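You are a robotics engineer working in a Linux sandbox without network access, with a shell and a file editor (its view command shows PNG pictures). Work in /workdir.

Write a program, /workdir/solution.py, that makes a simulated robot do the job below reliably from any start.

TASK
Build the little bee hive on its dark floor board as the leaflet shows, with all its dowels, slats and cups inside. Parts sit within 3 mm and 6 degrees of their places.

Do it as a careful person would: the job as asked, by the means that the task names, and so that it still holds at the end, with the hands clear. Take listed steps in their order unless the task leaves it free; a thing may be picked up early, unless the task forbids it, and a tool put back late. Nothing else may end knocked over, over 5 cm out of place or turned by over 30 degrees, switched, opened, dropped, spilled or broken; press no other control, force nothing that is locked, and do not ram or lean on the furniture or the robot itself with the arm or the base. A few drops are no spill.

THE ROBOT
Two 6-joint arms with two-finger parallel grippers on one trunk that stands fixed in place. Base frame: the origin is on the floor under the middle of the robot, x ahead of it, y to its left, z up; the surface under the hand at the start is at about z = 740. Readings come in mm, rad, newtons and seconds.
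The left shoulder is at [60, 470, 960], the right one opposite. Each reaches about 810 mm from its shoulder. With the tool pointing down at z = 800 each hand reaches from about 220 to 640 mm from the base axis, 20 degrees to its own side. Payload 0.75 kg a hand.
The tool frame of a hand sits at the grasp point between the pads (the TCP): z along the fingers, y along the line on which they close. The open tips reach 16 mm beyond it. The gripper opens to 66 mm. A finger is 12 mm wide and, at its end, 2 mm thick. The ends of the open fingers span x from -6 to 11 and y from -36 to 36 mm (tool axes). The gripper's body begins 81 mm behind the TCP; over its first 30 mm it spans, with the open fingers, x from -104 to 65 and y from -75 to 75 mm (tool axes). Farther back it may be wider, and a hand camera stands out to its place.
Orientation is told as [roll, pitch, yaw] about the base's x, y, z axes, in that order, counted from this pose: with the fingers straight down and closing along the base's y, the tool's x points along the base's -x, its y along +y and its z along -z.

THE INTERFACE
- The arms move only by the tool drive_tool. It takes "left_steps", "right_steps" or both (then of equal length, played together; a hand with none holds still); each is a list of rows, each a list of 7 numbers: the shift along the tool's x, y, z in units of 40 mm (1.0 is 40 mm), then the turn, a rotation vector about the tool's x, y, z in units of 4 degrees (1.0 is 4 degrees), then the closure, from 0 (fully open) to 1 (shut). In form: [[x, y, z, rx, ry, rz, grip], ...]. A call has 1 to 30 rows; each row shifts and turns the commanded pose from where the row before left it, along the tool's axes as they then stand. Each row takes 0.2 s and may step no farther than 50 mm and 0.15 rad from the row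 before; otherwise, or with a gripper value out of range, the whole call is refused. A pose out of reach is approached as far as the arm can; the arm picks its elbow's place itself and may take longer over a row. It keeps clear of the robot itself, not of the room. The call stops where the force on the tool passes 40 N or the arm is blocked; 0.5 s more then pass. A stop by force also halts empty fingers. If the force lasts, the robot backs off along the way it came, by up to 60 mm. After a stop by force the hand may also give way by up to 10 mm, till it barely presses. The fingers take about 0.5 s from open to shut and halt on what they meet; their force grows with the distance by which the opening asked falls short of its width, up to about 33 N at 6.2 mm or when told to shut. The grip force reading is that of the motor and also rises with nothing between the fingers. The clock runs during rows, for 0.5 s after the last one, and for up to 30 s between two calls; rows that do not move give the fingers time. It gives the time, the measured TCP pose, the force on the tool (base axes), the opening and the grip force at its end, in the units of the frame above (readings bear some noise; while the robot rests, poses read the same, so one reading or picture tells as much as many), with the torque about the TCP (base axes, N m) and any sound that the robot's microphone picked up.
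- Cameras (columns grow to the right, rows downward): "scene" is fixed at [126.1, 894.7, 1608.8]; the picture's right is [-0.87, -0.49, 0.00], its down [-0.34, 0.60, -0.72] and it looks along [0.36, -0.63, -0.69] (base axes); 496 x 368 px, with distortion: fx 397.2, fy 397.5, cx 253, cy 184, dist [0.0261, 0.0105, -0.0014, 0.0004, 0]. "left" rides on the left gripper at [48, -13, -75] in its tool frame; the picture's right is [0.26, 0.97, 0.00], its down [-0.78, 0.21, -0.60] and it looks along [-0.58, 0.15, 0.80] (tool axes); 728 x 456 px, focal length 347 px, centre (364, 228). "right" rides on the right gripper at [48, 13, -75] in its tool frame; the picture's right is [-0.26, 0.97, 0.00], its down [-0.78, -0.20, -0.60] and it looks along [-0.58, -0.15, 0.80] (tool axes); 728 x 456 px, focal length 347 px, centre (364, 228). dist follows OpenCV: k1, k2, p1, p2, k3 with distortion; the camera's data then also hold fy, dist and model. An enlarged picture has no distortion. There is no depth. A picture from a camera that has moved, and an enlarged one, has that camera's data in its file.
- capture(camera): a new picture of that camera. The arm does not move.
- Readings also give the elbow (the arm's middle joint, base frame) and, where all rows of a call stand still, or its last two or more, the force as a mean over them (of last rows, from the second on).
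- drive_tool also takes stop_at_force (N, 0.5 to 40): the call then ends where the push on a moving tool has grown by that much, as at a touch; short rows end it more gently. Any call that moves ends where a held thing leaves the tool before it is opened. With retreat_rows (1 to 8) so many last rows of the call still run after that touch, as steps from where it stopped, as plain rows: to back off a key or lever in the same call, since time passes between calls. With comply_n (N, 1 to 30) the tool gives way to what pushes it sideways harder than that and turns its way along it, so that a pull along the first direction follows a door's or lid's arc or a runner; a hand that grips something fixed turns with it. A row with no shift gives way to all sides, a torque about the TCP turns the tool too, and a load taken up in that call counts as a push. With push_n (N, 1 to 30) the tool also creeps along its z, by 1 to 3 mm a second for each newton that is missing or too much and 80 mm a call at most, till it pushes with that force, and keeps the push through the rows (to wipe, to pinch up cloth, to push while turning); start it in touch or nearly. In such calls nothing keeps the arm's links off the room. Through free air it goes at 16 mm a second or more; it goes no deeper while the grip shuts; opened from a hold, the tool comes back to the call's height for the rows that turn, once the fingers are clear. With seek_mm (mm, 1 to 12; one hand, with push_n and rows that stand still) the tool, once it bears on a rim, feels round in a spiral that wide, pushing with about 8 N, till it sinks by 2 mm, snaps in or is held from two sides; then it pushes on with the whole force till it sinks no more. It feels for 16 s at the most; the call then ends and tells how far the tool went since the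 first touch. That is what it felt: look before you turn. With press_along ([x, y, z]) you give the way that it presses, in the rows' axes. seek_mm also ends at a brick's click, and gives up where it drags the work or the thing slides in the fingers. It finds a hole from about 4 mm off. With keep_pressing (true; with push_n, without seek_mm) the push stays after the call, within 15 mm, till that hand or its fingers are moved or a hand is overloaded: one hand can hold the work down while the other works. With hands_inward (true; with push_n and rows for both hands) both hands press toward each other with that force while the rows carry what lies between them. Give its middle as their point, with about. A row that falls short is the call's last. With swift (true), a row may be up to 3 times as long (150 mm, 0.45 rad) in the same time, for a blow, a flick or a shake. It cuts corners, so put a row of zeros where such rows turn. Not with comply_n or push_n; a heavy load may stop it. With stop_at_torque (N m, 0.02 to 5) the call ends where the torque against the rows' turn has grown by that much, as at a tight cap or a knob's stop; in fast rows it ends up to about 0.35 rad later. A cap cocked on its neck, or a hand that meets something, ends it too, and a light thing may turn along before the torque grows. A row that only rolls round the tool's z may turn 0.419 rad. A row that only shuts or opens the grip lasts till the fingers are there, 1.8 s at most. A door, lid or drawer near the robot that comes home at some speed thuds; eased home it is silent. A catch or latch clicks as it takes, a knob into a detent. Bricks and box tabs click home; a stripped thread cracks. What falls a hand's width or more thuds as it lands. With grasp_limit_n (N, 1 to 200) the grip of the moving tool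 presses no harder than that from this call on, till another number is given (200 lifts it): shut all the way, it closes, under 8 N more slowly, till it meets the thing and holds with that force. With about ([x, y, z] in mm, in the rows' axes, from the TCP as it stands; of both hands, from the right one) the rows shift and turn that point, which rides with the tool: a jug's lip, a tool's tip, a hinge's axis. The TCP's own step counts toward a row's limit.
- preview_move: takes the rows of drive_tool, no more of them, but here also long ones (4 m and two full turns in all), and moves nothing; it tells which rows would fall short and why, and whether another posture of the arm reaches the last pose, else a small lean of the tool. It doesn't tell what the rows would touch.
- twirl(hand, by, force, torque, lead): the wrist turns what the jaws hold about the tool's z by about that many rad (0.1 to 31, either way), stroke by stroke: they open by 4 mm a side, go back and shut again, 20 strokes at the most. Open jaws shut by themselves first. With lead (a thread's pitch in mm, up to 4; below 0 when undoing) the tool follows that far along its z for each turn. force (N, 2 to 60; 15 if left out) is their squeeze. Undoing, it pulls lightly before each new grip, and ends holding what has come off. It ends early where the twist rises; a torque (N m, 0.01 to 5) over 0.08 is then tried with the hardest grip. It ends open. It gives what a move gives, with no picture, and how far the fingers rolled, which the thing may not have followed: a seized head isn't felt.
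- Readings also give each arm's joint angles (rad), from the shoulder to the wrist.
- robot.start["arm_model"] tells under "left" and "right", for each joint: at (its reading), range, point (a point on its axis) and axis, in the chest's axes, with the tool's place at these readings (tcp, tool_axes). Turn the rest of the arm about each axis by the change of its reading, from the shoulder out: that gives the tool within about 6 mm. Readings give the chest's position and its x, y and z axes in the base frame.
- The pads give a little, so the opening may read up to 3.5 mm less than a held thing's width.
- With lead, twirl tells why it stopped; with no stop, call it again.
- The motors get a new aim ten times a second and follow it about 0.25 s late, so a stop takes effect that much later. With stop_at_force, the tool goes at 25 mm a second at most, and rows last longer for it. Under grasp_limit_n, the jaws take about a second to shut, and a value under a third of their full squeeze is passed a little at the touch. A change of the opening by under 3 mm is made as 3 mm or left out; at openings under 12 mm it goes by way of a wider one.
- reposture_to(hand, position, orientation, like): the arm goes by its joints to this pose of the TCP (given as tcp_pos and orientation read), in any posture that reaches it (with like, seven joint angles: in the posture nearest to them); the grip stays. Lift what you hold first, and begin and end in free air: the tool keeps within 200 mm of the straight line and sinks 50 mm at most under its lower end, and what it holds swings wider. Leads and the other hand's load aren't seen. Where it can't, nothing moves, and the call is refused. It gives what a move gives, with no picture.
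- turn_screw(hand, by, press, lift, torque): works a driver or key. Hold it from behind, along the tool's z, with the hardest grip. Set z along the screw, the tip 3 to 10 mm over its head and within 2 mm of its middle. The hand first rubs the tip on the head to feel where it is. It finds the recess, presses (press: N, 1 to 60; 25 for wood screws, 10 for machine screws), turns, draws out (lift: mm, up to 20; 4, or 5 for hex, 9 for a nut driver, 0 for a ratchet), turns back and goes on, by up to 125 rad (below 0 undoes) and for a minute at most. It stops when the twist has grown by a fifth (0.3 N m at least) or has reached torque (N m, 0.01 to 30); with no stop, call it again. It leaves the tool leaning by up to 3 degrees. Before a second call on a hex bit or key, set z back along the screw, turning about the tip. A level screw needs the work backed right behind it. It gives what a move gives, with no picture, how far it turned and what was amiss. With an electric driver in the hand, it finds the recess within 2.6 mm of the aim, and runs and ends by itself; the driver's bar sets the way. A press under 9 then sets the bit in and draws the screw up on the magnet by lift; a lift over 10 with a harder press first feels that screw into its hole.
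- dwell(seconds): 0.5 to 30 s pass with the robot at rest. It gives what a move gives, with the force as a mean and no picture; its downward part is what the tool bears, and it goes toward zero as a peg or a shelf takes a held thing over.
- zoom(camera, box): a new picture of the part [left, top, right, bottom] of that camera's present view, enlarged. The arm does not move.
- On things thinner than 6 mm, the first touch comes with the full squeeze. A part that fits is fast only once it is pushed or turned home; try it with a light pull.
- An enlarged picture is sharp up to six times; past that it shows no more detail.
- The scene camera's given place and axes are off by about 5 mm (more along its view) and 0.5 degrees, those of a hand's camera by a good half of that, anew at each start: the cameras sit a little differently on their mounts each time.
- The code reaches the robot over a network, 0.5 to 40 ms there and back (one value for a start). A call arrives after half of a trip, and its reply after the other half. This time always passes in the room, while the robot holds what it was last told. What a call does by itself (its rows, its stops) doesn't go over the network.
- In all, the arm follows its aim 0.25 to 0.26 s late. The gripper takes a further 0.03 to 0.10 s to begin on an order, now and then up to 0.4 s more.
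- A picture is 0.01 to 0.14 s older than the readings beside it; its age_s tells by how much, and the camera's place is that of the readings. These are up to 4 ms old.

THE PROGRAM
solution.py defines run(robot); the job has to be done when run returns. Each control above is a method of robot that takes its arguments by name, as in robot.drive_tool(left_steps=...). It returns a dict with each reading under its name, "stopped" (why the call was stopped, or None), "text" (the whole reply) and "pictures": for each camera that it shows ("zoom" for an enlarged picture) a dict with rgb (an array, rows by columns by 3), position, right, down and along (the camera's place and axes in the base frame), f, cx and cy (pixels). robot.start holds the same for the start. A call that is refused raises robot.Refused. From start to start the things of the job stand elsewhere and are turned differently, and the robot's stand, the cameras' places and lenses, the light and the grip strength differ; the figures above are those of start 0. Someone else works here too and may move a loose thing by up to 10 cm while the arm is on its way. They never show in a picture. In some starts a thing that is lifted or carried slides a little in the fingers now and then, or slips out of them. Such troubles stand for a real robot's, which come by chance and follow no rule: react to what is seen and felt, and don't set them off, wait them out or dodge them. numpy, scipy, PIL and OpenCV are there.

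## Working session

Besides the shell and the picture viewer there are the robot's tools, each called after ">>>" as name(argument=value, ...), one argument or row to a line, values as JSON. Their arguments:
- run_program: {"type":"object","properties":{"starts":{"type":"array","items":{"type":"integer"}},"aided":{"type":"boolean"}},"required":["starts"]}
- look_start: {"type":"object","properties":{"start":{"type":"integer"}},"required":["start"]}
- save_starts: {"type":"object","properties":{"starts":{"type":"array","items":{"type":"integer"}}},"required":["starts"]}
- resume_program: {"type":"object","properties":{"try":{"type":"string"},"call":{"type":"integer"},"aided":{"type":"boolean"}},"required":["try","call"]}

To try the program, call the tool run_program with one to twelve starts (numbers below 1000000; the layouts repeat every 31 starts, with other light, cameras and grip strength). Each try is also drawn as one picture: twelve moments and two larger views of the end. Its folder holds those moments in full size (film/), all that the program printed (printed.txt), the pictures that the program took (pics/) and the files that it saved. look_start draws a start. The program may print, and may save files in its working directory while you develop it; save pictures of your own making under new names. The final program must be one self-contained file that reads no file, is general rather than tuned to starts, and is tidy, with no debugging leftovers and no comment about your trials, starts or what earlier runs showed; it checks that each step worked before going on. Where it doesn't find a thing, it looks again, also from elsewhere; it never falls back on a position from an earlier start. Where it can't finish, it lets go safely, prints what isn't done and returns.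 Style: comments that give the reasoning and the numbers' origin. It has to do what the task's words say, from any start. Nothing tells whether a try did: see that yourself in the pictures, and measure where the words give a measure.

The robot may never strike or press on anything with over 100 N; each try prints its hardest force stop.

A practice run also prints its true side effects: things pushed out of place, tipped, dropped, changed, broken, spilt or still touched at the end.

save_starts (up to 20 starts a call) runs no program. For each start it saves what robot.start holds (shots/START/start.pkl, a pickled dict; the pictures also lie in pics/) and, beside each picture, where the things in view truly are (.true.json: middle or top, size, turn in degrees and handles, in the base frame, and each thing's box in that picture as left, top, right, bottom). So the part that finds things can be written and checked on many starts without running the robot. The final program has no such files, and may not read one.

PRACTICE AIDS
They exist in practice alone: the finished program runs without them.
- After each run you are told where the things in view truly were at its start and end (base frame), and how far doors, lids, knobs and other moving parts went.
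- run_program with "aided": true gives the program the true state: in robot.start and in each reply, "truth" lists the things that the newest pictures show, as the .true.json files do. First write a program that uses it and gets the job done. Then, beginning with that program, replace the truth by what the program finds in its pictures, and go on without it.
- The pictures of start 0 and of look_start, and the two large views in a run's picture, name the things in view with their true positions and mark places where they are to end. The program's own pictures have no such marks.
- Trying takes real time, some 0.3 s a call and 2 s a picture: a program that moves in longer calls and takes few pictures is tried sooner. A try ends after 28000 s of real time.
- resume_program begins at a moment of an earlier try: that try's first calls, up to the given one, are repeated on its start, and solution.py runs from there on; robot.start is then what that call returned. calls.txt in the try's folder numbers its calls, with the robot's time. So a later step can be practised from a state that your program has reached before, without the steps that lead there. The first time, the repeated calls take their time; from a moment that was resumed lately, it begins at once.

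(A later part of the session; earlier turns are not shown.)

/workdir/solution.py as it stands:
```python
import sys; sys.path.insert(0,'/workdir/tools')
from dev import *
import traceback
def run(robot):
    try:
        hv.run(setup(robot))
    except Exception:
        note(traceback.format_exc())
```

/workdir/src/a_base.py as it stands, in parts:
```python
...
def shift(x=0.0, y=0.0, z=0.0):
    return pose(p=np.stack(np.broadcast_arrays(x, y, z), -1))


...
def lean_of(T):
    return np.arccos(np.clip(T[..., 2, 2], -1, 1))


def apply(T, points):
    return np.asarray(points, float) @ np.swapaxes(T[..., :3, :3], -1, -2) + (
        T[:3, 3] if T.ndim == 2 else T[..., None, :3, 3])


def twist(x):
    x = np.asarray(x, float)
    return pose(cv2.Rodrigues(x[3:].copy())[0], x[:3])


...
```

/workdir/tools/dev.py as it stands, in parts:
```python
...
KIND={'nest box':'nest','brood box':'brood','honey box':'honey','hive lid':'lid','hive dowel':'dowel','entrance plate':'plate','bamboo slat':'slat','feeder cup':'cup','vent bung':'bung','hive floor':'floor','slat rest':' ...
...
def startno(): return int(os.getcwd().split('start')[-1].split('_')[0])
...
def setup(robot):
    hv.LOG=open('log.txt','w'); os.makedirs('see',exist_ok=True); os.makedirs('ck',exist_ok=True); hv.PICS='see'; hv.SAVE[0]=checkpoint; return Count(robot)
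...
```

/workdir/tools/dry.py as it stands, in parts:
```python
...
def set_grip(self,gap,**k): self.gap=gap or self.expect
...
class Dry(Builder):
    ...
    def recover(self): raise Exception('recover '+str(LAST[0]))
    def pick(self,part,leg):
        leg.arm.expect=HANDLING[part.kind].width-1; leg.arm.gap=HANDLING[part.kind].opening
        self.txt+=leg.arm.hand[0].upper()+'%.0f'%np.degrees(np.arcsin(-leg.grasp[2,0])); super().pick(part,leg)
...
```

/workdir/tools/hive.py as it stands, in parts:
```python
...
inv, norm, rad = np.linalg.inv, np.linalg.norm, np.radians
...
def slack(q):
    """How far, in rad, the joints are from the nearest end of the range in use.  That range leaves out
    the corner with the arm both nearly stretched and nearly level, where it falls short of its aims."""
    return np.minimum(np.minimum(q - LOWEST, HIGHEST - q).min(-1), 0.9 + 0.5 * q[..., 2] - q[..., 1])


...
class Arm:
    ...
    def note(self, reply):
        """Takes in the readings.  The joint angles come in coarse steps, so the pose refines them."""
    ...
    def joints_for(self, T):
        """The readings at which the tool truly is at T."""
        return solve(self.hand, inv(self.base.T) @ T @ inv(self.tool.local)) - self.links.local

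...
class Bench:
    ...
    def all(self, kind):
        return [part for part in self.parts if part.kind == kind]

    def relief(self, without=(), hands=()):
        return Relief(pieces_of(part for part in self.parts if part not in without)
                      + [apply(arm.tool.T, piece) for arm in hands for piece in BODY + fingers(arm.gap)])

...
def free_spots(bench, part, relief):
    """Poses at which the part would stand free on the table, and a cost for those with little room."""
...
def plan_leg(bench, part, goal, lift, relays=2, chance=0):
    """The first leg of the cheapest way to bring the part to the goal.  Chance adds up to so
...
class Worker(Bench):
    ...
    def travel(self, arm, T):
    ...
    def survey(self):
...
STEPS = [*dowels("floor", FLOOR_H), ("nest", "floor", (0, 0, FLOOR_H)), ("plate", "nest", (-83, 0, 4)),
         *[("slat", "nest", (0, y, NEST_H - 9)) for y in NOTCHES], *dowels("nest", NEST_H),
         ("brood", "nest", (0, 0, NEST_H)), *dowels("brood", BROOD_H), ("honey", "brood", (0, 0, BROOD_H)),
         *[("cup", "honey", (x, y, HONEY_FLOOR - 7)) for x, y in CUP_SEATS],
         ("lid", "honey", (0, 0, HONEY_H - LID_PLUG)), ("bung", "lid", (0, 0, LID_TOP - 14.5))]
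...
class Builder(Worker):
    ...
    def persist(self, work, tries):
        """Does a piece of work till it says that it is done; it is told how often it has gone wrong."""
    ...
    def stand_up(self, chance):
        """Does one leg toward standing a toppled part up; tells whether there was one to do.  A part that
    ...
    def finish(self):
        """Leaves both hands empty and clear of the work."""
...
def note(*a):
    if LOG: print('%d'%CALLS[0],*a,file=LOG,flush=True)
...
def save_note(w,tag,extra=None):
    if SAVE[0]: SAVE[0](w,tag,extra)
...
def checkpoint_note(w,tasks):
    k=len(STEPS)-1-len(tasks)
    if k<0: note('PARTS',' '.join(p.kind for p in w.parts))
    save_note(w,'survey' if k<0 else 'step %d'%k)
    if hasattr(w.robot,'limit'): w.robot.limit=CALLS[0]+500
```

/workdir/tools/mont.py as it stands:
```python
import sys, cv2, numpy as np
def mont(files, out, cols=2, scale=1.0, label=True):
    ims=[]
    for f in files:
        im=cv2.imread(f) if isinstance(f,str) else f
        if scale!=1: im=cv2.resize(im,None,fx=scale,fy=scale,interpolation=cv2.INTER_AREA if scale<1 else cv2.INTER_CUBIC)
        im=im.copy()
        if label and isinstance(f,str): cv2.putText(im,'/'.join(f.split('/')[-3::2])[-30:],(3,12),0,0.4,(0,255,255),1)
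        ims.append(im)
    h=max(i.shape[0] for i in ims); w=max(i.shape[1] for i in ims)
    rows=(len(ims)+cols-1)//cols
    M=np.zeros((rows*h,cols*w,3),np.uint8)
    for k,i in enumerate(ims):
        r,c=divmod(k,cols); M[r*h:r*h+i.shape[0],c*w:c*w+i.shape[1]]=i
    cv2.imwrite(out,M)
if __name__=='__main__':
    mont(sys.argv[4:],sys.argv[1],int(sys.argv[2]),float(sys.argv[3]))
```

```bash
cd /workdir && cat > tools/drop_dev.py <<'E'
"""practice of the recovery: lets small parts fall on purpose, then has them found and stood up"""
import sys; sys.path.insert(0,'/workdir/tools')
from dev import *
import traceback
KINDS=['dowel','cup','bung','plate','dowel','dowel']
def told(R,kind,near):
    out=[]
    for hand in ('scene',):
        r=R.capture(camera=hand)
        for t in r.get('truth') or []:
            if KIND.get(t['name'])==kind and norm(np.array(t['centre'][:2])-near[:2])<170: out.append((t['centre'],t['yaw'],t['tilt'],t['foot_top_z']))
    return out
def run(robot):
    R=setup(robot); b=hv.Builder(R); rng=np.random.default_rng(startno())
    b.survey(); hv.checkpoint_note(b,STEPS); used=[]
    for kind in KINDS:
        R.limit=hv.CALLS[0]+400
        try:
            loose=[p for p in b.all(kind) if not p.toppled and p not in used]
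            part=loose[rng.integers(len(loose))]
            spots,tight=free_spots(b,part,b.relief([part]))
            spots=spots[(tight==0)&(norm(spots[:,:3,3]-part.T[:3,3],axis=1)<220)]
            leg=None
            for T in rng.permutation(spots)[:12]:
                try: leg=plan_leg(b,part,T,70,0); break
                except Trouble: pass
            if leg is None: note('NO LEG',kind); continue
            b.pick(part,leg); arm=leg.arm
            lean=twist([0,0,0,*rad(rng.normal(0,14,2)),0]); z=rng.uniform(35,70)
            for T in (shift(z=z)@leg.end@lean,shift(z=z)@leg.end):
                T=T@inv(part.local)
                if slack(arm.joints_for(T))>0: break
            b.travel(arm,T); arm.set_grip(leg.how.width+12); arm.set_grip(0)
            note('DROPPED',kind,part.T[:3,3],told(R,kind,part.T[:3,3]))
            hv.save_note(b,'dropped',part)
            b.recover(); c0=hv.CALLS[0]
            b.persist(lambda s:not b.stand_up(s),8)
            note('RESULT',kind,part in b.parts,apply(part.T,part.shape.middle),'lean %.0f'%np.degrees(lean_of(part.T)),'calls',hv.CALLS[0]-c0,told(R,kind,part.T[:3,3]))
            used.append(part)
        except Exception:
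            note('EXC',traceback.format_exc())
            try: R.limit+=100; b.recover()
            except Exception: break
    b.finish()
E
cp tools/drop_dev.py solution.py
```

```text
(no output)
```

>>> run_program(
  starts=[0,3,7,9],
  aided=true,
)

```text
start 0: the program ran to its end; ended at 427 s after 250 calls; force stops 0; side effects: none; picture: runs/037_start0/film.png
truly, at the start (base frame, mm): nest box middle [560.0, 358.0, 770.0], turned -83.0 degrees; brood box middle [562.0, 583.0, 765.0], turned 46.0 degrees; honey box middle [553.0, -85.0, 762.0], turned -94.0 degrees; hive lid middle [664.0, -291.0, 759.0], turned 109.0 degrees; hive dowel middle [295.0, 409.0, 755.0], turned 66.0 degrees; hive dowel middle [354.0, 120.0, 755.0], turned -124.0 degrees; hive dowel middle [282.0, 331.0, 755.0], turned 144.0 degrees; hive dowel middle [328.0, 192.0, 755.0], turned 146.0 degrees; hive dowel middle [673.0, 140.0, 755.0], turned 144.0 degrees; hive dowel middle [423.0, 298.0, 755.0], turned -6.0 degrees; entrance plate middle [350.0, 462.0, 765.0], turned 173.0 degrees; bamboo slat middle [368.0, -52.0, 756.0], turned -93.0 degrees; bamboo slat middle [366.0, -93.0, 756.0], turned -93.0 degrees; bamboo slat middle [364.0, -134.0, 756.0], turned -93.0 degrees; feeder cup middle [438.0, -220.0, 753.0], turned -124.0 degrees; feeder cup middle [343.0, -224.0, 753.0], turned 143.0 degrees
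truly, at the end (base frame, mm): nest box middle [560.0, 358.0, 770.0], turned -83.0 degrees; brood box middle [562.0, 583.0, 765.0], turned 46.0 degrees; honey box middle [553.0, -85.0, 762.0], turned -94.0 degrees; hive lid middle [664.0, -291.0, 759.0], turned 109.0 degrees; hive dowel middle [295.0, 409.0, 755.0], turned 66.0 degrees; hive dowel middle [673.0, 140.0, 755.0], turned 144.0 degrees; hive dowel middle [423.0, 298.0, 755.0], turned -6.0 degrees; bamboo slat middle [368.0, -52.0, 756.0], turned -93.0 degrees; bamboo slat middle [366.0, -93.0, 756.0], turned -93.0 degrees; bamboo slat middle [364.0, -134.0, 756.0], turned -93.0 degrees; feeder cup middle [467.0, -268.0, 753.0], turned -128.0 degrees; feeder cup middle [343.0, -224.0, 753.0], turned 143.0 degrees

start 3: the program ran to its end; ended at 831 s after 518 calls; force stops 1, the hardest at 45 N; side effects: hive dowel4 on the floor; hive gate on the floor; picture: runs/037_start3/film.png
truly, at the start (base frame, mm): nest box middle [611.0, 231.0, 770.0], turned -5.0 degrees; brood box middle [569.0, 453.0, 765.0], turned 158.0 degrees; honey box middle [582.0, -189.0, 762.0], turned -94.0 degrees; hive lid middle [626.0, -421.0, 759.0], turned -67.0 degrees; hive dowel middle [327.0, 342.0, 755.0], turned -167.0 degrees; hive dowel middle [357.0, 340.0, 755.0], turned 132.0 degrees; hive dowel middle [413.0, 98.0, 755.0], turned 21.0 degrees; hive dowel middle [425.0, 424.0, 755.0], turned 41.0 degrees; hive dowel middle [336.0, 261.0, 755.0], turned 129.0 degrees; hive dowel middle [311.0, -75.0, 755.0], turned 179.0 degrees; entrance plate middle [410.0, 353.0, 765.0], turned 0.0 degrees; bamboo slat middle [408.0, -149.0, 756.0], turned -105.0 degrees; bamboo slat middle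 [397.0, -188.0, 756.0], turned -105.0 degrees; bamboo slat middle [386.0, -228.0, 756.0], turned -105.0 degrees; feeder cup middle [461.0, -415.0, 753.0], turned 97.0 degrees; feeder cup middle [465.0, -319.0, 753.0], turned 55.0 degrees
truly, at the end (base frame, mm): nest box middle [611.0, 231.0, 770.0], turned -5.0 degrees; brood box middle [569.0, 453.0, 765.0], turned 158.0 degrees; honey box middle [582.0, -189.0, 762.0], turned -94.0 degrees; hive lid middle [626.0, -421.0, 759.0], turned -67.0 degrees; hive dowel middle [327.0, 342.0, 755.0], turned -167.0 degrees; hive dowel middle [450.0, 537.0, 755.0], turned 107.0 degrees; hive dowel middle [413.0, 98.0, 755.0], turned 21.0 degrees; hive dowel middle [333.0, 252.0, 755.0], turned 155.0 degrees; hive dowel middle [311.0, -75.0, 755.0], turned 179.0 degrees; bamboo slat middle [408.0, -149.0, 756.0], turned -105.0 degrees; bamboo slat middle [397.0, -188.0, 756.0], turned -105.0 degrees; bamboo slat middle [386.0, -228.0, 756.0], turned -105.0 degrees; feeder cup middle [411.0, -294.0, 753.0], turned -2.0 degrees; feeder cup middle [465.0, -319.0, 753.0], turned 55.0 degrees; vent bung middle [427.0, 584.0, 754.0], turned -2.0 degrees

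start 7: the program ran to its end; ended at 366 s after 245 calls; force stops 2, the hardest at 47 N; side effects: none; picture: runs/037_start7/film.png
truly, at the start (base frame, mm): nest box middle [635.0, 286.0, 770.0], turned 168.0 degrees; brood box middle [519.0, 529.0, 765.0], turned -149.0 degrees; honey box middle [593.0, -166.0, 762.0], turned -6.0 degrees; hive lid middle [567.0, -438.0, 759.0], turned 68.0 degrees; hive dowel middle [351.0, 323.0, 755.0], turned 85.0 degrees; hive dowel middle [345.0, 385.0, 755.0], turned -141.0 degrees; hive dowel middle [322.0, 526.0, 755.0], turned -135.0 degrees; hive dowel middle [408.0, 152.0, 755.0], turned 142.0 degrees; hive dowel middle [391.0, 53.0, 755.0], turned -105.0 degrees; hive dowel middle [503.0, 244.0, 755.0], turned 158.0 degrees; entrance plate middle [338.0, 68.0, 765.0], turned 53.0 degrees; bamboo slat middle [405.0, -79.0, 756.0], turned -90.0 degrees; bamboo slat middle [405.0, -120.0, 756.0], turned -90.0 degrees; bamboo slat middle [405.0, -162.0, 756.0], turned -90.0 degrees; feeder cup middle [420.0, -324.0, 753.0], turned 59.0 degrees; feeder cup middle [421.0, -261.0, 753.0], turned 94.0 degrees
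truly, at the end (base frame, mm): nest box middle [635.0, 286.0, 770.0], turned 168.0 degrees; brood box middle [519.0, 529.0, 765.0], turned -149.0 degrees; honey box middle [593.0, -166.0, 762.0], turned -6.0 degrees; hive lid middle [567.0, -438.0, 759.0], turned 68.0 degrees; hive dowel middle [351.0, 323.0, 755.0], turned 85.0 degrees; hive dowel middle [345.0, 385.0, 755.0], turned -141.0 degrees; hive dowel middle [420.0, 491.0, 755.0], turned -165.0 degrees; hive dowel middle [503.0, 244.0, 755.0], turned 158.0 degrees; feeder cup middle [370.0, -366.0, 753.0], turned 54.0 degrees; feeder cup middle [421.0, -261.0, 753.0], turned 94.0 degrees; vent bung middle [491.0, 367.0, 754.0], turned -116.0 degrees

start 9: the program ran to its end; ended at 1179 s after 739 calls; force stops 10, the hardest at 50 N; side effects: none; picture: runs/037_start9/film.png
truly, at the start (base frame, mm): nest box middle [601.0, 338.0, 770.0], turned -83.0 degrees; brood box middle [531.0, 589.0, 765.0], turned 35.0 degrees; honey box middle [596.0, -128.0, 762.0], turned -88.0 degrees; hive lid middle [584.0, -365.0, 759.0], turned 30.0 degrees; hive dowel middle [453.0, 438.0, 755.0], turned 34.0 degrees; hive dowel middle [301.0, 267.0, 755.0], turned 83.0 degrees; hive dowel middle [276.0, 384.0, 755.0], turned -75.0 degrees; hive dowel middle [301.0, 233.0, 755.0], turned -140.0 degrees; hive dowel middle [641.0, 104.0, 755.0], turned -52.0 degrees; entrance plate middle [283.0, 106.0, 765.0], turned 127.0 degrees; bamboo slat middle [326.0, -34.0, 756.0], turned -90.0 degrees; bamboo slat middle [326.0, -75.0, 756.0], turned -90.0 degrees; bamboo slat middle [327.0, -117.0, 756.0], turned -90.0 degrees; feeder cup middle [310.0, -176.0, 753.0], turned 71.0 degrees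; feeder cup middle [345.0, -274.0, 753.0], turned -81.0 degrees; vent bung middle [354.0, 135.0, 754.0], turned -130.0 degrees
truly, at the end (base frame, mm): nest box middle [601.0, 338.0, 770.0], turned -83.0 degrees; brood box middle [531.0, 589.0, 765.0], turned 35.0 degrees; honey box middle [596.0, -128.0, 762.0], turned -88.0 degrees; hive lid middle [584.0, -365.0, 759.0], turned 30.0 degrees; hive dowel middle [453.0, 438.0, 755.0], turned 34.0 degrees; hive dowel middle [276.0, 384.0, 755.0], turned -75.0 degrees; hive dowel middle [389.0, 579.0, 745.0], turned 36.0 degrees; hive dowel middle [641.0, 104.0, 755.0], turned -52.0 degrees; hive dowel middle [355.0, -226.0, 755.0], turned -120.0 degrees; entrance plate middle [402.0, -6.0, 756.0], turned 74.0 degrees; bamboo slat middle [326.0, -33.0, 756.0], turned -92.0 degrees; bamboo slat middle [326.0, -75.0, 756.0], turned -90.0 degrees; bamboo slat middle [327.0, -117.0, 756.0], turned -90.0 degrees; feeder cup middle [378.0, -275.0, 753.0], turned -101.0 degrees
```

```bash
cd /workdir; for s in 0 3; do echo == $s; grep -a "DROPPED\|TROUBLE\|LEG\|FOUND\|RESULT\|EXC\|Error\|Trouble\|REPLY" runs/037_start$s/log.txt | cut -c1-260| head -70; done
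```

```text
== 0
86 DROPPED dowel [340.8 537.3 796.4] [([355.0, 531.0, 745.0], 51.0, 90, [740.0, 750.0])]
96 FOUND dowel [   0.9    0.6    5.0 -112.2   66.9  -89.0] [341.7 537.9 745.0] lean 90.0
96 LEG dowel left Righting cost 9 lean 90 > 90 tilts [ 0.0 -0.0] [341.7 537.9 745.0] [344.0 545.2 745.0]
120 FOUND dowel [-0.2  1.4  0.2 -1.6 -0.0 -0.1] [341.9 547.3 745.0] lean 90.0
120 LEG dowel left Righting cost 4 lean 90 > 0 tilts [-40.0  50.0] [341.9 547.3 745.0] [415.2 560.2 740.0]
144 FOUND dowel [   0.0    1.5    0.1   -0.1    0.3 -114.1] [415.1 561.7 740.0] lean 0.0
145 RESULT dowel True [415.1 561.7 755.0] lean 0 calls 56 [([416.0, 562.0, 755.0], 11.0, 0, [740.0, 770.0])]
159 DROPPED cup [ 461.8 -296.3  775.6] [([469.0, -253.0, 754.0], -179.0, 90, [734.0, 774.0]), ([343.0, -224.0, 753.0], 143.0, 0, [740.0, 766.0])]
168 FOUND cup [  3.7  27.3  14.0 -89.2 -12.9 -10.3] [ 465.5 -268.9  754.0] lean 90.0
168 LEG cup right Righting cost 6 lean 90 > 90 tilts [-10.0 -10.0] [ 465.5 -268.9  754.0] [ 468.3 -282.2  754.0]
191 FOUND cup [ 0.8  0.6 -1.1 -0.5 -0.1 -0.4] [ 466.4 -281.1  754.0] lean 90.0
191 LEG cup right Righting cost 2 lean 90 > 0 tilts [-40.0  50.0] [ 466.4 -281.1  754.0] [ 463.0 -270.3  740.0]
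215 FOUND cup [  0.4  -0.6  -0.0  -0.1   0.1 -81.8] [ 464.0 -270.6  740.1] lean 0.1
216 RESULT cup True [ 464.0 -270.6  753.1] lean 0 calls 54 [([467.0, -268.0, 753.0], -128.0, 0, [740.0, 766.0]), ([343.0, -224.0, 753.0], 143.0, 0, [740.0, 766.0])]
231 DROPPED bung [296.1 511.7 802.3] [([308.0, 495.0, 751.0], -165.0, 71, [730.0, 771.0])]
240 FOUND bung [ 37.0 -60.8  12.0 -87.3 -66.0 -97.5] [333.1 450.9 752.0] lean 91.3
241 RESULT bung True [339.4 462.3 751.7] lean 91 calls 7 []
243 EXC Traceback (most recent call last):
    raise Trouble("something isn't where it was")
hive.Trouble: something isn't where it was
246 EXC Traceback (most recent call last):
    raise Trouble("something isn't where it was")
hive.Trouble: something isn't where it was
248 EXC Traceback (most recent call last):
    raise Trouble("something isn't where it was")
hive.Trouble: something isn't where it was
== 3
86 DROPPED dowel [317.3 276.7 784.8] [([327.0, 342.0, 755.0], -167.0, 0, [740.0, 770.0]), ([357.0, 340.0, 755.0], 132.0, 0, [740.0, 770.0]), ([350.0, 301.0, 745.0], -34.0, 90, [740.0, 750.0])]
94 FOUND dowel [ 11.5  11.4   5.0 -84.0 -86.8 -70.4] [328.8 288.2 745.0] lean 89.9
94 LEG dowel left Righting cost 6 lean 90 > 0 tilts [-40.1  50.0] [346.3 312.6 745.0] [319.6 251.7 740.0]
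119 FOUND dowel [ -0.0  -0.1  -0.0   0.0   0.0 112.3] [319.9 251.3 740.0] lean 0.0
120 RESULT dowel True [319.9 251.3 755.0] lean 0 calls 31 [([327.0, 342.0, 755.0], -167.0, 0, [740.0, 770.0]), ([357.0, 340.0, 755.0], 132.0, 0, [740.0, 770.0]), ([333.0, 252.0, 755.0], 155.0, 180, [740.0, 770.0])]
134 DROPPED cup [ 416.5 -389.6  800.3] [([380.0, -319.0, 753.0], -151.0, 180, [740.0, 766.0]), ([465.0, -319.0, 753.0], 55.0, 0, [740.0, 766.0])]
143 FOUND cup [-53.2  70.0  26.0  -2.2 179.9  -0.1] [ 363.3 -319.6  766.0] lean 179.9
143 LEG cup right Righting cost 8 lean 180 > 90 tilts [-40.1  50.0] [ 363.3 -319.6  766.0] [ 367.4 -352.3  754.0]
167 FOUND cup [  0.7 -26.5  -1.0  -6.1  -0.3 179.8] [ 374.1 -376.4  754.1] lean 90.0
167 LEG cup right Righting cost 6 lean 90 > 90 tilts [-30.0 -30.0] [ 374.1 -376.4  754.1] [ 387.3 -376.6  754.0]
169 TROUBLE something isn't where it was
175 FOUND cup [ -18.6  120.0   -0.1   -0.0    0.0 -138.4] [ 355.5 -256.4  754.0] lean 90.0
175 LEG cup right Righting cost 5 lean 90 > 0 tilts [-40.0  50.0] [ 355.5 -256.4  754.0] [ 391.3 -294.1  740.0]
199 FOUND cup [   0.5   -0.2    0.1   -0.2   -0.3 -121.4] [ 393.2 -295.1  740.2] lean 0.1
200 RESULT cup True [ 393.2 -295.1  753.2] lean 0 calls 63 [([411.0, -294.0, 753.0], -2.0, 0, [740.0, 766.0]), ([465.0, -319.0, 753.0], 55.0, 0, [740.0, 766.0])]
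216 DROPPED bung [413.1 583.5 779.7] [([454.0, 586.0, 754.0], -78.0, 180, [740.0, 768.0])]
225 FOUND bung [  17.5 -219.3   56.1   48.3  -75.4  -16.6] [430.6 364.1 796.1] lean 89.2
225 LEG bung left Righting cost 1 lean 89 > 0 tilts [-39.2  50.0] [430.6 364.1 796.1] [415.2 512.7 740.0]
228 TROUBLE something isn't where it was
235 FOUND bung [ 11.8 222.7 -30.1 117.1  29.5 117.8] [442.4 586.9 766.0] lean 179.9
236 RESULT bung True [442.4 586.9 753.0] lean 180 calls 17 []
248    REPLY None left joints allow a turn about the tool's z of: [2.269, -3.665] | heard: thud
249 DROPPED plate [367.6 559.7 793.5] []
250    REPLY None left joints allow a turn about the tool's z of: [2.269, -3.665] | heard: thud
325 LEG bung left Righting cost 21 lean 178 > 90 tilts [-38.3  50.0] [443.4 585.8 767.9] [422.3 571.1 752.0]
359 FOUND bung [-0.2  0.5 -0.4 -0.8  0.5 -0.9] [426.1 569.2 751.9] lean 90.0
359 LEG bung left Righting cost 1 lean 90 > 0 tilts [-40.0  50.0] [426.1 569.2 751.9] [415.2 583.9 740.0]
382 FOUND bung [ -0.5   0.5  -0.1   0.2   0.3 -73.9] [414.6 583.9 740.0] lean 0.1
383 RESULT plate False [362.2 554.5 765.0] lean 0 calls 131 []
396 DROPPED dowel [415.2 488.2 793.6] [([425.0, 481.0, 745.0], 158.0, 90, [738.0, 752.0]), ([425.0, 424.0, 755.0], 41.0, 0, [740.0, 770.0])]
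404 FOUND dowel [ -8.3 -21.1   5.0 -98.7  56.3  47.1] [406.9 467.1 745.0] lean 90.0
404 LEG dowel left Righting cost 9 lean 90 > 90 tilts [ 0.0 -0.0] [406.9 467.1 745.0] [422.8 476.1 745.0]
426 FOUND dowel [ -15.9   25.4    0.2   -0.3    0.4 -179.1] [406.5 500.1 745.0] lean 90.0
426 LEG dowel left Righting cost 4 lean 90 > 0 tilts [-40.0  50.0] [421.7 474.3 745.0] [391.3 512.7 740.0]
435    REPLY stopped in row 3 (left hand): the force on the tool passed its limit at 45 N (the readings are from after the stop); the commanded pose is now the measured one left joints allow a turn about the tool's z of: [3.491, -2.443] | stops so far: 1, the 
435 TROUBLE the left arm was stopped: stopped in row 3 (left hand): the force on the tool passed its limit at 45 N (the readings are from after the stop); the commanded pose is now the measured one
436 LEG dowel left Righting cost 12 lean 103 > 90 tilts [ -7.2 -20.0] [422.7 474.5 747.8] [373.7 522.8 745.0]
459 FOUND dowel [-0.2 -0.2  0.4 -0.8 -0.4 -0.9] [372.7 522.5 745.0] lean 90.0
459 LEG dowel left Righting cost 4 lean 90 > 0 tilts [-40.0  50.0] [372.7 522.5 745.0] [439.1 536.4 740.0]
486 FOUND dowel [ 0.2  0.5  0.0  0.2 -0.1 59.0] [438.3 536.4 740.1] lean 0.0
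487 RESULT dowel True [438.3 536.4 755.1] lean 0 calls 88 [([450.0, 537.0, 755.0], 107.0, 180, [740.0, 770.0]), ([425.0, 424.0, 755.0], 41.0, 0, [740.0, 770.0])]
499    REPLY None left joints allow a turn about the tool's z of: [4.014, -2.094] | heard: thud, thud | stops so far: 1, the hardest at 45 N
500 DROPPED dowel [582.1 559.3 786.7] [([450.0, 537.0, 755.0], 107.0, 180, [740.0, 770.0])]
508 FOUND dowel [-32.6 -23.9  54.6 113.7 -43.7 -83.3] [549.6 535.4 794.6] lean 86.2
508 LEG dowel left Righting cost 3 lean 86 > 0 tilts [ 56.2 -30.0] [549.6 535.4 794.6] [534.8 583.9 740.0]
510 TROUBLE something isn't where it was
516 FOUND dowel [-100.1 -114.0  -48.2   14.0   -4.4  174.6] [449.5 421.3 746.4] lean 95.7
517 RESULT dowel True [462.9 414.8 744.9] lean 96 calls 14 [([450.0, 537.0, 755.0], 107.0, 180, [740.0, 770.0])]
```

```bash
cd /workdir && for s in 7 9; do echo == $s; grep -a "DROPPED\|TROUBLE\|LEG\|FOUND\|RESULT\|EXC\|Error\|Trouble" runs/037_start$s/log.txt | cut -c1-230| head -80; done
```

```text
== 7
84 DROPPED dowel [369.6 514.0 775.9] [([345.0, 385.0, 755.0], -141.0, 0, [740.0, 770.0]), ([366.0, 533.0, 745.0], -161.0, 90, [740.0, 750.0])]
93 FOUND dowel [-12.7  32.5   4.9  17.8 111.7 -45.5] [356.9 546.5 744.9] lean 89.9
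93 LEG dowel left Righting cost 5 lean 90 > 0 tilts [-40.1  50.0] [366.9 518.2 745.0] [391.3 489.0 740.0]
108 TROUBLE the left arm was stopped: stopped in row 3 (left hand): the force on the tool passed its limit at 40 N (the readings are from after the stop); the commanded pose is now the measured one
109 LEG dowel left Righting cost 15 lean 102 > 90 tilts [  1.9 -10.0] [367.2 519.3 747.0] [347.8 403.4 745.0]
132 FOUND dowel [ 1.5  0.7 -0.0  0.5  0.2  2.5] [352.8 407.7 745.0] lean 90.1
132 LEG dowel left Righting cost 7 lean 90 > 0 tilts [-40.1  50.0] [352.8 407.7 745.0] [343.5 251.7 740.0]
138 TROUBLE the left arm was stopped: stopped in row 3 (left hand): the force on the tool passed its limit at 47 N (the readings are from after the stop); the commanded pose is now the measured one
139 LEG dowel left Righting cost 13 lean 101 > 90 tilts [-1.3 10.0] [351.4 406.3 746.9] [368.8 521.5 745.0]
161 FOUND dowel [ -2.4  31.2  -0.0   0.2  -3.6 179.6] [362.6 550.6 745.0] lean 90.0
161 LEG dowel left Righting cost 7 lean 90 > 0 tilts [-40.0  50.0] [364.0 520.7 745.0] [367.4 489.0 740.0]
177 TROUBLE the fingers don't get down round the dowel
178 LEG dowel left Righting cost 13 lean 102 > 90 tilts [ 8.2 20.0] [365.3 519.9 747.1] [351.7 500.2 745.0]
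200 FOUND dowel [ -16.5   25.3    0.7   -1.1    1.7 -179.0] [334.1 526.4 745.0] lean 90.0
200 LEG dowel left Righting cost 6 lean 90 > 0 tilts [-40.0  50.0] [350.8 501.5 744.9] [415.2 489.0 740.0]
225 FOUND dowel [-137.3  247.1    0.0    0.1    0.0  -88.0] [279.8 737.7 740.0] lean 0.0
226 RESULT dowel True [279.8 737.7 755.0] lean 0 calls 139 []
233 EXC Traceback (most recent call last):
    raise Trouble("the %s isn't between the fingers" % part.kind)
hive.Trouble: the cup isn't between the fingers
237 EXC Traceback (most recent call last):
    raise Trouble("something isn't where it was")
hive.Trouble: something isn't where it was
239 EXC Traceback (most recent call last):
    raise Trouble("something isn't where it was")
hive.Trouble: something isn't where it was
242 EXC Traceback (most recent call last):
    raise Trouble("something isn't where it was")
hive.Trouble: something isn't where it was
244 EXC Traceback (most recent call last):
    raise Trouble("something isn't where it was")
hive.Trouble: something isn't where it was
== 9
86 DROPPED dowel [440.2 347.1 806.1] [([453.0, 438.0, 755.0], 34.0, 0, [740.0, 770.0]), ([301.0, 267.0, 755.0], 83.0, 0, [740.0, 770.0]), ([276.0, 384.0, 755.0], -75.0, 0, [740.0, 770.0]), ([467.0, 421.0, 745.0], -22.0, 90, [739.0
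94 FOUND dowel [ 38.2  91.7   5.0  98.5 -56.2  46.1] [478.4 438.8 745.0] lean 90.0
94 LEG dowel left Righting cost 16 lean 90 > 90 tilts [-30.0 -30.0] [478.4 438.8 745.0] [374.8 570.9 745.0]
117 FOUND dowel [-15.0  26.5   0.3   0.9  -1.6 179.9] [361.0 598.7 745.0] lean 90.0
117 LEG dowel left Righting cost 4 lean 90 > 0 tilts [-40.0  50.0] [375.4 572.4 745.0] [367.4 583.9 740.0]
133 TROUBLE the fingers don't get down round the dowel
134 LEG dowel left Righting cost 11 lean 78 > 90 tilts [ -8.4 -20.0] [361.0 597.9 740.5] [375.0 571.0 745.0]
158 FOUND dowel [-0.3 -0.4  0.1 -0.1 -0.1  0.0] [373.4 571.1 745.0] lean 90.0
158 LEG dowel left Righting cost 5 lean 90 > 0 tilts [-40.0  50.0] [373.4 571.1 745.0] [415.2 583.9 740.0]
167 TROUBLE the left arm was stopped: stopped in row 3 (left hand): the force on the tool passed its limit at 40 N (the readings are from after the stop); the commanded pose is now the measured one
168 LEG dowel left Righting cost 11 lean 77 > 90 tilts [-2.9 10.0] [358.8 595.9 740.5] [344.7 592.7 745.0]
191 FOUND dowel [-1.1  0.0 -0.4 -1.1  0.0 -2.5] [344.9 591.5 745.0] lean 90.0
191 LEG dowel left Righting cost 5 lean 90 > 0 tilts [-40.0  50.0] [344.9 591.5 745.0] [343.5 607.6 740.0]
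200 TROUBLE the left arm was stopped: stopped in row 3 (left hand): the force on the tool passed its limit at 41 N (the readings are from after the stop); the commanded pose is now the measured one
201 LEG dowel left Righting cost 13 lean 77 > 90 tilts [ -6.8 -20.0] [343.4 620.4 740.7] [398.6 594.5 745.0]
225 FOUND dowel [-0.1 -0.2 -0.2 -1.3 -0.7 -0.2] [402.1 596.8 745.0] lean 90.0
225 LEG dowel left Righting cost 5 lean 90 > 0 tilts [-40.0  50.0] [402.1 596.8 745.0] [391.3 583.9 740.0]
242 TROUBLE the fingers don't get down round the dowel
242 EXC Traceback (most recent call last):
    raise trouble or Trouble("it didn't come right in %d tries" % tries)
    raise Trouble("the fingers don't get down round the %s" % part.kind)
hive.Trouble: the fingers don't get down round the dowel
257 DROPPED cup [ 390.9 -272.4  793.2] [([310.0, -176.0, 753.0], 71.0, 0, [740.0, 766.0]), ([378.0, -275.0, 753.0], -101.0, 0, [740.0, 766.0])]
266 LEG dowel left Righting cost 11 lean 77 > 90 tilts [-22.6 -10.0] [387.1 622.2 741.1] [372.8 569.9 745.0]
290 FOUND dowel [ -11.2   27.5   -0.2    0.5   -1.4 -178.9] [361.7 597.8 745.0] lean 90.0
290 LEG dowel left Righting cost 4 lean 90 > 0 tilts [-40.0  50.0] [373.0 570.0 745.0] [391.3 583.9 740.0]
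299 TROUBLE the left arm was stopped: stopped in row 3 (left hand): the force on the tool passed its limit at 41 N (the readings are from after the stop); the commanded pose is now the measured one
300 LEG dowel left Righting cost 11 lean 77 > 90 tilts [-17.1 -30.0] [362.3 597.1 740.6] [366.5 592.7 745.0]
324 FOUND dowel [   1.4   29.9    0.9    0.0    0.3 -179.8] [367.8 623.0 745.0] lean 90.0
324 LEG dowel left Righting cost 5 lean 90 > 0 tilts [-40.0  50.0] [366.5 593.0 745.0] [391.3 583.9 740.0]
340 TROUBLE the fingers don't get down round the dowel
341 LEG dowel left Righting cost 11 lean 78 > 90 tilts [  2.0 -10.0] [367.4 622.9 740.3] [351.4 594.9 745.0]
366 FOUND dowel [0.2 0.3 0.1 0.4 0.3 0.2] [351.6 595.3 745.0] lean 90.0
366 LEG dowel left Righting cost 5 lean 90 > 0 tilts [-40.0  50.0] [351.6 595.3 745.0] [391.3 560.2 740.0]
375 TROUBLE the left arm was stopped: stopped in row 3 (left hand): the force on the tool passed its limit at 41 N (the readings are from after the stop); the commanded pose is now the measured one
376 LEG dowel left Righting cost 6 lean 77 > 0 tilts [-27.0  50.0] [335.4 618.8 740.9] [367.4 560.2 740.0]
401 FOUND dowel [ -0.1   0.2   0.1   0.1  -0.0 -95.1] [367.7 559.7 740.0] lean 0.0
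402 RESULT cup True [ 390.9 -272.4  753.0] lean 0 calls 142 [([310.0, -176.0, 753.0], 71.0, 0, [740.0, 766.0]), ([378.0, -275.0, 753.0], -101.0, 0, [740.0, 766.0])]
415 DROPPED bung [343.6 157.6 789.8] [([327.0, 134.0, 752.0], 77.0, 92, [739.0, 765.0])]
424 FOUND bung [209.3  56.2  23.0  48.1  86.2  25.1] [552.9 213.8 763.0] lean 97.5
425 RESULT bung True [565.5 211.0 761.3] lean 98 calls 7 []
441 DROPPED plate [438.8 -33.5 776.7] [([402.0, -6.0, 756.0], 74.0, 77, [740.0, 773.0])]
450 FOUND plate [-62.5  36.9  20.9  -3.6 104.8 -27.4] [376.4   3.4 760.9] lean 103.4
451 RESULT plate True [397.7  -4.1 747.9] lean 103 calls 7 [([402.0, -6.0, 756.0], 74.0, 77, [740.0, 773.0])]
464 DROPPED dowel [ 440.1 -104.2  775.9] [([440.0, -137.0, 745.0], -164.0, 90, [740.0, 750.0])]
472 FOUND dowel [  15.7  -43.3    5.0   61.9 -116.7  -91.1] [ 455.8 -147.5  745.0] lean 89.9
472 LEG dowel right Righting cost 9 lean 90 > 90 tilts [-0.1 -0.0] [ 446.9 -118.9  745.1] [ 371.1 -160.9  745.0]
495 FOUND dowel [  -6.2  -29.1   -1.1    0.6    4.2 -176.8] [ 363.9 -190.2  745.0] lean 90.0
495 LEG dowel right Righting cost 4 lean 90 > 0 tilts [-40.0  50.0] [ 369.9 -160.8  745.0] [ 367.4 -175.4  740.0]
500 TROUBLE the right arm was stopped: stopped in row 3 (right hand): the force on the tool passed its limit at 50 N (the readings are from after the stop); the commanded pose is now the measured one
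501 LEG dowel right Righting cost 11 lean 79 > 90 tilts [  0.7 -10.0] [ 362.5 -189.2  740.9] [ 355.3 -166.5  745.0]
525 FOUND dowel [ 24.1 -17.8  -0.3   0.6  -0.4 180.0] [ 380.6 -185.7  745.0] lean 90.0
525 LEG dowel right Righting cost 4 lean 90 > 0 tilts [-40.0  50.0] [ 356.6 -167.6  745.0] [ 367.4 -175.4  740.0]
537 TROUBLE the right arm was stopped: stopped in row 3 (right hand): the force on the tool passed its limit at 43 N (the readings are from after the stop); the commanded pose is now the measured one
538 LEG dowel right Righting cost 12 lean 104 > 90 tilts [-24.0 -10.0] [ 356.3 -166.9  748.2] [ 304.6 -223.8  745.0]
560 FOUND dowel [  29.2    1.2    0.4    1.6    0.1 -179.9] [ 332.8 -224.2  745.0] lean 90.0
560 LEG dowel right Righting cost 5 lean 90 > 0 tilts [-40.0  50.0] [ 302.8 -225.6  745.0] [ 367.4 -222.9  740.0]
584 FOUND dowel [-0.1  0.0 -0.0  0.0  0.2 44.8] [ 366.9 -223.2  740.0] lean 0.0
585 RESULT dowel True [ 366.9 -223.2  755.0] lean 0 calls 118 [([355.0, -226.0, 755.0], -120.0, 180, [740.0, 770.0])]
599 DROPPED dowel [387.1 486.7 792.1] [([453.0, 438.0, 755.0], 34.0, 0, [740.0, 770.0]), ([276.0, 384.0, 755.0], -75.0, 0, [740.0, 770.0]), ([408.0, 476.0, 745.0], 74.0, 90, [739.0, 751.0])]
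608 FOUND dowel [ 10.7  -2.0   5.0  21.2 108.5  30.7] [397.8 484.7 745.0] lean 90.0
608 LEG dowel left Righting cost 10 lean 90 > 90 tilts [ 0.0 -0.0] [397.8 484.7 745.0] [349.1 522.5 745.0]
631 FOUND dowel [-0.0  0.5  0.6 -1.1 -0.4  1.5] [347.6 523.7 744.9] lean 89.9
631 LEG dowel left Righting cost 5 lean 90 > 0 tilts [-39.9  50.0] [347.6 523.7 744.9] [415.2 536.4 740.0]
637 TROUBLE the left arm was stopped: stopped in row 3 (left hand): the force on the tool passed its limit at 40 N (the readings are from after the stop); the commanded pose is now the measured one
638 LEG dowel left Righting cost 27 lean 101 > 90 tilts [ 8.5 20.0] [347.6 522.5 746.5] [376.5 548.2 745.0]
660 FOUND dowel [ -19.3   24.1    0.0    1.1   -1.4 -176.7] [357.5 572.2 745.0] lean 90.0
660 LEG dowel left Righting cost 6 lean 90 > 0 tilts [-40.0  50.0] [376.2 548.8 745.0] [391.3 583.9 740.0]
670 TROUBLE the left arm was stopped: stopped in row 3 (left hand): the force on the tool passed its limit at 47 N (the readings are from after the stop); the commanded pose is now the measured one
671 LEG dowel left Righting cost 12 lean 102 > 90 tilts [ -8.0 -20.0] [376.9 548.4 746.5] [369.3 622.5 745.0]
695 FOUND dowel [-1.4  0.1  0.7 -0.6 -0.0  1.9] [367.4 623.0 745.0] lean 90.0
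695 LEG dowel left Righting cost 5 lean 90 > 0 tilts [-40.0  50.0] [367.4 623.0 745.0] [391.3 560.2 740.0]
705 TROUBLE the left arm was stopped: stopped in row 3 (left hand): the force on the tool passed its limit at 42 N (the readings are from after the stop); the commanded pose is now the measured one
706 LEG dowel left Righting cost 26 lean 78 > 90 tilts [-1.6 10.0] [365.2 593.7 740.5] [400.3 571.9 745.0]
728 FOUND dowel [ -17.7   23.9    0.1   -0.0    0.1 -179.3] [382.3 595.5 745.0] lean 90.0
728 LEG dowel left Righting cost 5 lean 90 > 0 tilts [-40.0  50.0] [400.3 571.5 745.0] [367.4 560.2 740.0]
737 TROUBLE the left arm was stopped: stopped in row 3 (left hand): the force on the tool passed its limit at 40 N (the readings are from after the stop); the commanded pose is now the measured one
737 EXC Traceback (most recent call last):
    raise trouble or Trouble("it didn't come right in %d tries" % tries)
    raise Trouble("the %s arm was stopped: %s" % (self.hand, reply["stopped"] or "out of reach"))
```

```bash
cd /workdir && awk '$1>=93 && $1<=109 || $1>=132 && $1<=139 || $1>=161 && $1<=178' runs/037_start7/log.txt | cut -c1-220 | head -90;  awk '$1>=120 && $1<=144' runs/037_start0/log.txt | cut -c1-220 | head -40
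```

```text
93   see search ne85/322 br94/278 tr92/47 bu107/31 do96/38 do81/7 do94/36 do19/47
93 score 1.5
93 confirm dowel [362.0 532.0 740.0] [359.0 542.0 740.0] lean 0 yaw 14 0.44 -10
93 confirm dowel [347.0 532.0 745.0] [347.0 532.0 745.0] lean 90 yaw 0 0.3 -54
93 confirm dowel [349.0 525.0 745.0] [349.0 525.0 745.0] lean 90 yaw 30 0.31 -49
93 confirm dowel [355.0 519.0 745.0] [355.0 519.0 745.0] lean 90 yaw 60 0.35 -39
93 confirm dowel [362.0 517.0 745.0] [368.0 518.0 745.0] lean 90 yaw 109 0.8 53
93 confirm dowel [370.0 519.0 745.0] [367.0 518.0 745.0] lean 90 yaw 109 0.8 52
93 confirm dowel [375.0 525.0 745.0] [367.0 518.0 745.0] lean 90 yaw 110 0.8 54
93 confirm dowel [377.0 532.0 745.0] [377.0 532.0 745.0] lean 90 yaw 180 0.31 -52
93 confirm dowel [375.0 540.0 745.0] [375.0 540.0 745.0] lean 90 yaw -150 0.29 -54
93 confirm dowel [370.0 545.0 745.0] [370.0 545.0 745.0] lean 90 yaw -120 0.28 -55
93 confirm dowel [362.0 547.0 745.0] [358.0 547.0 745.0] lean 90 yaw -71 0.81 55
93 confirm dowel [355.0 545.0 745.0] [357.0 546.0 745.0] lean 90 yaw -71 0.81 55
93 confirm dowel [349.0 540.0 745.0] [349.0 540.0 745.0] lean 90 yaw -30 0.35 -39
93 FOUND dowel [-12.7  32.5   4.9  17.8 111.7 -45.5] [356.9 546.5 744.9] lean 89.9
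93 LEG dowel left Righting cost 5 lean 90 > 0 tilts [-40.1  50.0] [366.9 518.2 745.0] [391.3 489.0 740.0]
94 travel left 21 [-0.1  0.7 -2.3 -0.1  0.1 -0.0]
95   see take_hold br91/178 do84/97
97  near [-1.0  1.5  0.8 -0.3 -0.0 -0.0]
99   see take_hold br90/130 do82/132
99  down [ 0.7  0.7 10.5  0.5  0.3 -0.4] [-11.1  -6.0  28.3]
101  near [ 1.6  0.7  0.4 -0.0  0.1  0.0]
102  down [ 2.9  1.2 11.4  0.2 -0.2  0.4] [-12.6  -7.0  36.8]
104  near [ 0.5  0.1  1.0  0.1 -0.1 -0.1]
105  down [ 2.6  0.5 11.5  0.1 -0.3  0.5] [-13.2  -6.8  34.7]
107  near [ 0.6  0.1 -0.4 -0.2  0.2 -0.0]
108    REPLY stopped in row 3 (left hand): the force on the tool passed its limit at 40 N (the readings are from after the stop); the commanded pose is now the measured one left joints allow a turn about the tool's z of:
108 TROUBLE the left arm was stopped: stopped in row 3 (left hand): the force on the tool passed its limit at 40 N (the readings are from after the stop); the commanded pose is now the measured one
109 LEG dowel left Righting cost 15 lean 102 > 90 tilts [  1.9 -10.0] [367.2 519.3 747.0] [347.8 403.4 745.0]
132   see search ne66/78 br86/156 fl72/18 tr94/216 bu100/28 do94/16 do85/50 do84/55 do66/52
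132 score 1.4
132 confirm dowel [347.0 424.0 740.0] [347.0 424.0 740.0] lean 0 yaw 0 0.3 -28
132 confirm dowel [332.0 424.0 745.0] [332.0 424.0 745.0] lean 90 yaw 0 0.32 -44
132 confirm dowel [334.0 417.0 745.0] [334.0 417.0 745.0] lean 90 yaw 30 0.34 -36
132 confirm dowel [340.0 411.0 745.0] [340.0 411.0 745.0] lean 90 yaw 60 0.36 -35
132 confirm dowel [347.0 409.0 745.0] [352.0 408.0 745.0] lean 90 yaw 109 0.8 53
132 confirm dowel [355.0 411.0 745.0] [353.0 408.0 745.0] lean 90 yaw 112 0.8 54
132 confirm dowel [360.0 417.0 745.0] [355.0 410.0 745.0] lean 90 yaw 125 0.6 12
132 confirm dowel [362.0 424.0 745.0] [362.0 424.0 745.0] lean 90 yaw 180 0.31 -45
132 confirm dowel [360.0 432.0 745.0] [360.0 432.0 745.0] lean 90 yaw -150 0.33 -38
132 confirm dowel [355.0 437.0 745.0] [355.0 437.0 745.0] lean 90 yaw -120 0.21 -66
132 confirm dowel [347.0 439.0 745.0] [342.0 436.0 745.0] lean 90 yaw -72 0.79 52
132 confirm dowel [340.0 437.0 745.0] [342.0 436.0 745.0] lean 90 yaw -70 0.79 53
132 confirm dowel [334.0 432.0 745.0] [338.0 434.0 745.0] lean 90 yaw -56 0.52 -5
132 FOUND dowel [ 1.5  0.7 -0.0  0.5  0.2  2.5] [352.8 407.7 745.0] lean 90.1
132 LEG dowel left Righting cost 7 lean 90 > 0 tilts [-40.1  50.0] [352.8 407.7 745.0] [343.5 251.7 740.0]
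134 travel left 27 [-0.8  1.7 -0.7 -0.2  0.2  0.4]
135   see take_hold br99/31 tr87/28 do76/76 do70/16 do81/96
137  near [ 0.5  0.5  0.1 -0.3 -0.2  0.1]
138    REPLY stopped in row 3 (left hand): the force on the tool passed its limit at 47 N (the readings are from after the stop); the commanded pose is now the measured one left joints allow a turn about the tool's z of:
138 TROUBLE the left arm was stopped: stopped in row 3 (left hand): the force on the tool passed its limit at 47 N (the readings are from after the stop); the commanded pose is now the measured one
139 LEG dowel left Righting cost 13 lean 101 > 90 tilts [-1.3 10.0] [351.4 406.3 746.9] [368.8 521.5 745.0]
161   see search br87/215 fl68/61 tr93/62 bu98/34 do64/38 do51/51
161 score 1.3
161 confirm dowel [364.0 536.0 740.0] [364.0 536.0 740.0] lean 0 yaw 0 0.27 -30
161 confirm dowel [349.0 536.0 745.0] [349.0 536.0 745.0] lean 90 yaw 0 0.26 -53
161 confirm dowel [351.0 528.0 745.0] [351.0 528.0 745.0] lean 90 yaw 30 0.29 -51
161 confirm dowel [356.0 523.0 745.0] [364.0 521.0 745.0] lean 90 yaw 93 0.71 36
161 confirm dowel [364.0 521.0 745.0] [363.0 519.0 745.0] lean 90 yaw 86 0.64 22
161 confirm dowel [371.0 523.0 745.0] [365.0 521.0 745.0] lean 90 yaw 95 0.68 30
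161 confirm dowel [377.0 528.0 745.0] [377.0 528.0 745.0] lean 90 yaw 150 0.28 -49
161 confirm dowel [379.0 536.0 745.0] [379.0 536.0 745.0] lean 90 yaw 180 0.23 -59
161 confirm dowel [377.0 543.0 745.0] [377.0 543.0 745.0] lean 90 yaw -150 0.18 -74
161 confirm dowel [371.0 549.0 745.0] [363.0 551.0 745.0] lean 90 yaw -87 0.72 37
161 confirm dowel [364.0 551.0 745.0] [364.0 550.0 745.0] lean 90 yaw -93 0.65 22
161 confirm dowel [356.0 549.0 745.0] [362.0 551.0 745.0] lean 90 yaw -85 0.68 30
161 confirm dowel [351.0 543.0 745.0] [351.0 543.0 745.0] lean 90 yaw -30 0.26 -53
161 FOUND dowel [ -2.4  31.2  -0.0   0.2  -3.6 179.6] [362.6 550.6 745.0] lean 90.0
161 LEG dowel left Righting cost 7 lean 90 > 0 tilts [-40.0  50.0] [364.0 520.7 745.0] [367.4 489.0 740.0]
162 travel left 17 [-1.2 -0.7  2.6 -0.1  0.1 -0.1]
163   see take_hold br93/174 do85/95
165  near [ 0.1  0.2 -0.6  0.3  0.1 -0.2]
167   see take_hold br88/109 do78/131
167  down [ 1.9 -0.2 10.7  0.4 -0.3  0.3] [-9.3 -6.5 28.2]
169  near [-0.4 -0.5 -0.7 -0.2 -0.1 -0.1]
170  down [ 1.7  0.5 11.9 -0.2  0.1  0.5] [-11.2  -7.8  32.6]
172  near [ 1.6 -0.2  0.5  0.2 -0.4  0.2]
173  down [ 1.9  0.2 11.7 -0.1  0.0  0.6] [-11.5  -9.9  32.2]
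175  near [ 0.1  0.3 -0.5 -0.0  0.3 -0.1]
176  down [ 1.9  1.4 11.3 -0.0  0.4  0.5] [-10.2  -7.5  29.4]
177 TROUBLE the fingers don't get down round the dowel
178 LEG dowel left Righting cost 13 lean 102 > 90 tilts [ 8.2 20.0] [365.3 519.9 747.1] [351.7 500.2 745.0]
120   see search ne64/239 br82/178 fl90/25 tr72/25 pl71/77 bu102/37 do47/52
120 score 1.0
120 confirm dowel [340.0 560.0 740.0] [340.0 560.0 740.0] lean 0 yaw 0 0.22 -37
120 confirm dowel [325.0 560.0 745.0] [325.0 560.0 745.0] lean 90 yaw 0 0.25 -55
120 confirm dowel [327.0 552.0 745.0] [327.0 552.0 745.0] lean 90 yaw 30 0.27 -57
120 confirm dowel [332.0 547.0 745.0] [341.0 547.0 745.0] lean 90 yaw 89 0.59 12
120 confirm dowel [340.0 545.0 745.0] [342.0 547.0 745.0] lean 90 yaw 91 0.66 25
120 confirm dowel [347.0 547.0 745.0] [343.0 547.0 745.0] lean 90 yaw 92 0.63 19
120 confirm dowel [353.0 552.0 745.0] [353.0 552.0 745.0] lean 90 yaw 150 0.26 -52
120 confirm dowel [355.0 560.0 745.0] [355.0 560.0 745.0] lean 90 yaw 180 0.28 -49
120 confirm dowel [353.0 567.0 745.0] [353.0 567.0 745.0] lean 90 yaw -150 0.26 -57
120 confirm dowel [347.0 573.0 745.0] [342.0 577.0 745.0] lean 90 yaw -90 0.64 21
120 confirm dowel [340.0 575.0 745.0] [341.0 577.0 745.0] lean 90 yaw -88 0.65 23
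120 confirm dowel [332.0 573.0 745.0] [341.0 577.0 745.0] lean 90 yaw -87 0.62 17
120 confirm dowel [327.0 567.0 745.0] [327.0 567.0 745.0] lean 90 yaw -30 0.27 -51
120 FOUND dowel [-0.2  1.4  0.2 -1.6 -0.0 -0.1] [341.9 547.3 745.0] lean 90.0
120 LEG dowel left Righting cost 4 lean 90 > 0 tilts [-40.0  50.0] [341.9 547.3 745.0] [415.2 560.2 740.0]
121 travel left 18 [-0.7 -1.4  0.1 -0.1 -0.1 -0.2]
122   see take_hold br97/65 bu95/67 do67/95
124  near [ 0.2  0.0  0.2  0.1  0.1 -0.3]
126   see take_hold bu55/44 do72/133
126  down [-0.5  0.7 -0.6 -4.6  0.2  0.7] [-2.1 -2.0  2.5]
127  gap 8.5 [ 0.6  1.4 -0.7 -4.5 -0.2  0.9]
129   see pick br94/39 bu85/94 do69/66
129    slid [ 0.5 -0.0  0.2  0.0 -0.4 -0.0]
131 travel left 39 [-1.0 -1.6  1.4 -0.3 -0.3 -0.2]
132   see set_down ne79/30 br96/196 tr93/49 pl79/245 bu81/97 do91/22 do72/50 do81/64
132    slid [ 0.2  0.0 -0.4  0.2 -1.7 -0.2]
134  set [-0.4  0.6 -0.4  0.0  0.2  0.0] [-3.5 -2.4  5.4]
139 travel left 9 [-0.5 -0.0  1.3  0.1 -0.1  0.2]
140   see search ne57/209 br84/142 tr72/93 pl71/108 bu98/44 do72/49
143 travel left 32 [-0.5 -0.6  0.5 -0.1  0.1 -0.1]
144   see search ne93/170 br90/156 pl56/86 bu97/57 do62/24
144 score 0.8
144 confirm dowel [415.0 561.0 740.0] [415.0 562.0 740.0] lean 0 yaw -0 0.68 27
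144 confirm dowel [400.0 561.0 745.0] [395.0 572.0 745.0] lean 90 yaw -17 0.48 -11
144 confirm dowel [402.0 553.0 745.0] [400.0 551.0 745.0] lean 90 yaw 47 0.47 -11
144 confirm dowel [407.0 548.0 745.0] [407.0 548.0 745.0] lean 90 yaw 60 0.45 -12
144 confirm dowel [415.0 546.0 745.0] [415.0 546.0 745.0] lean 90 yaw 90 0.29 -23
144 confirm dowel [422.0 548.0 745.0] [423.0 546.0 745.0] lean 90 yaw 119 0.53 -5
```

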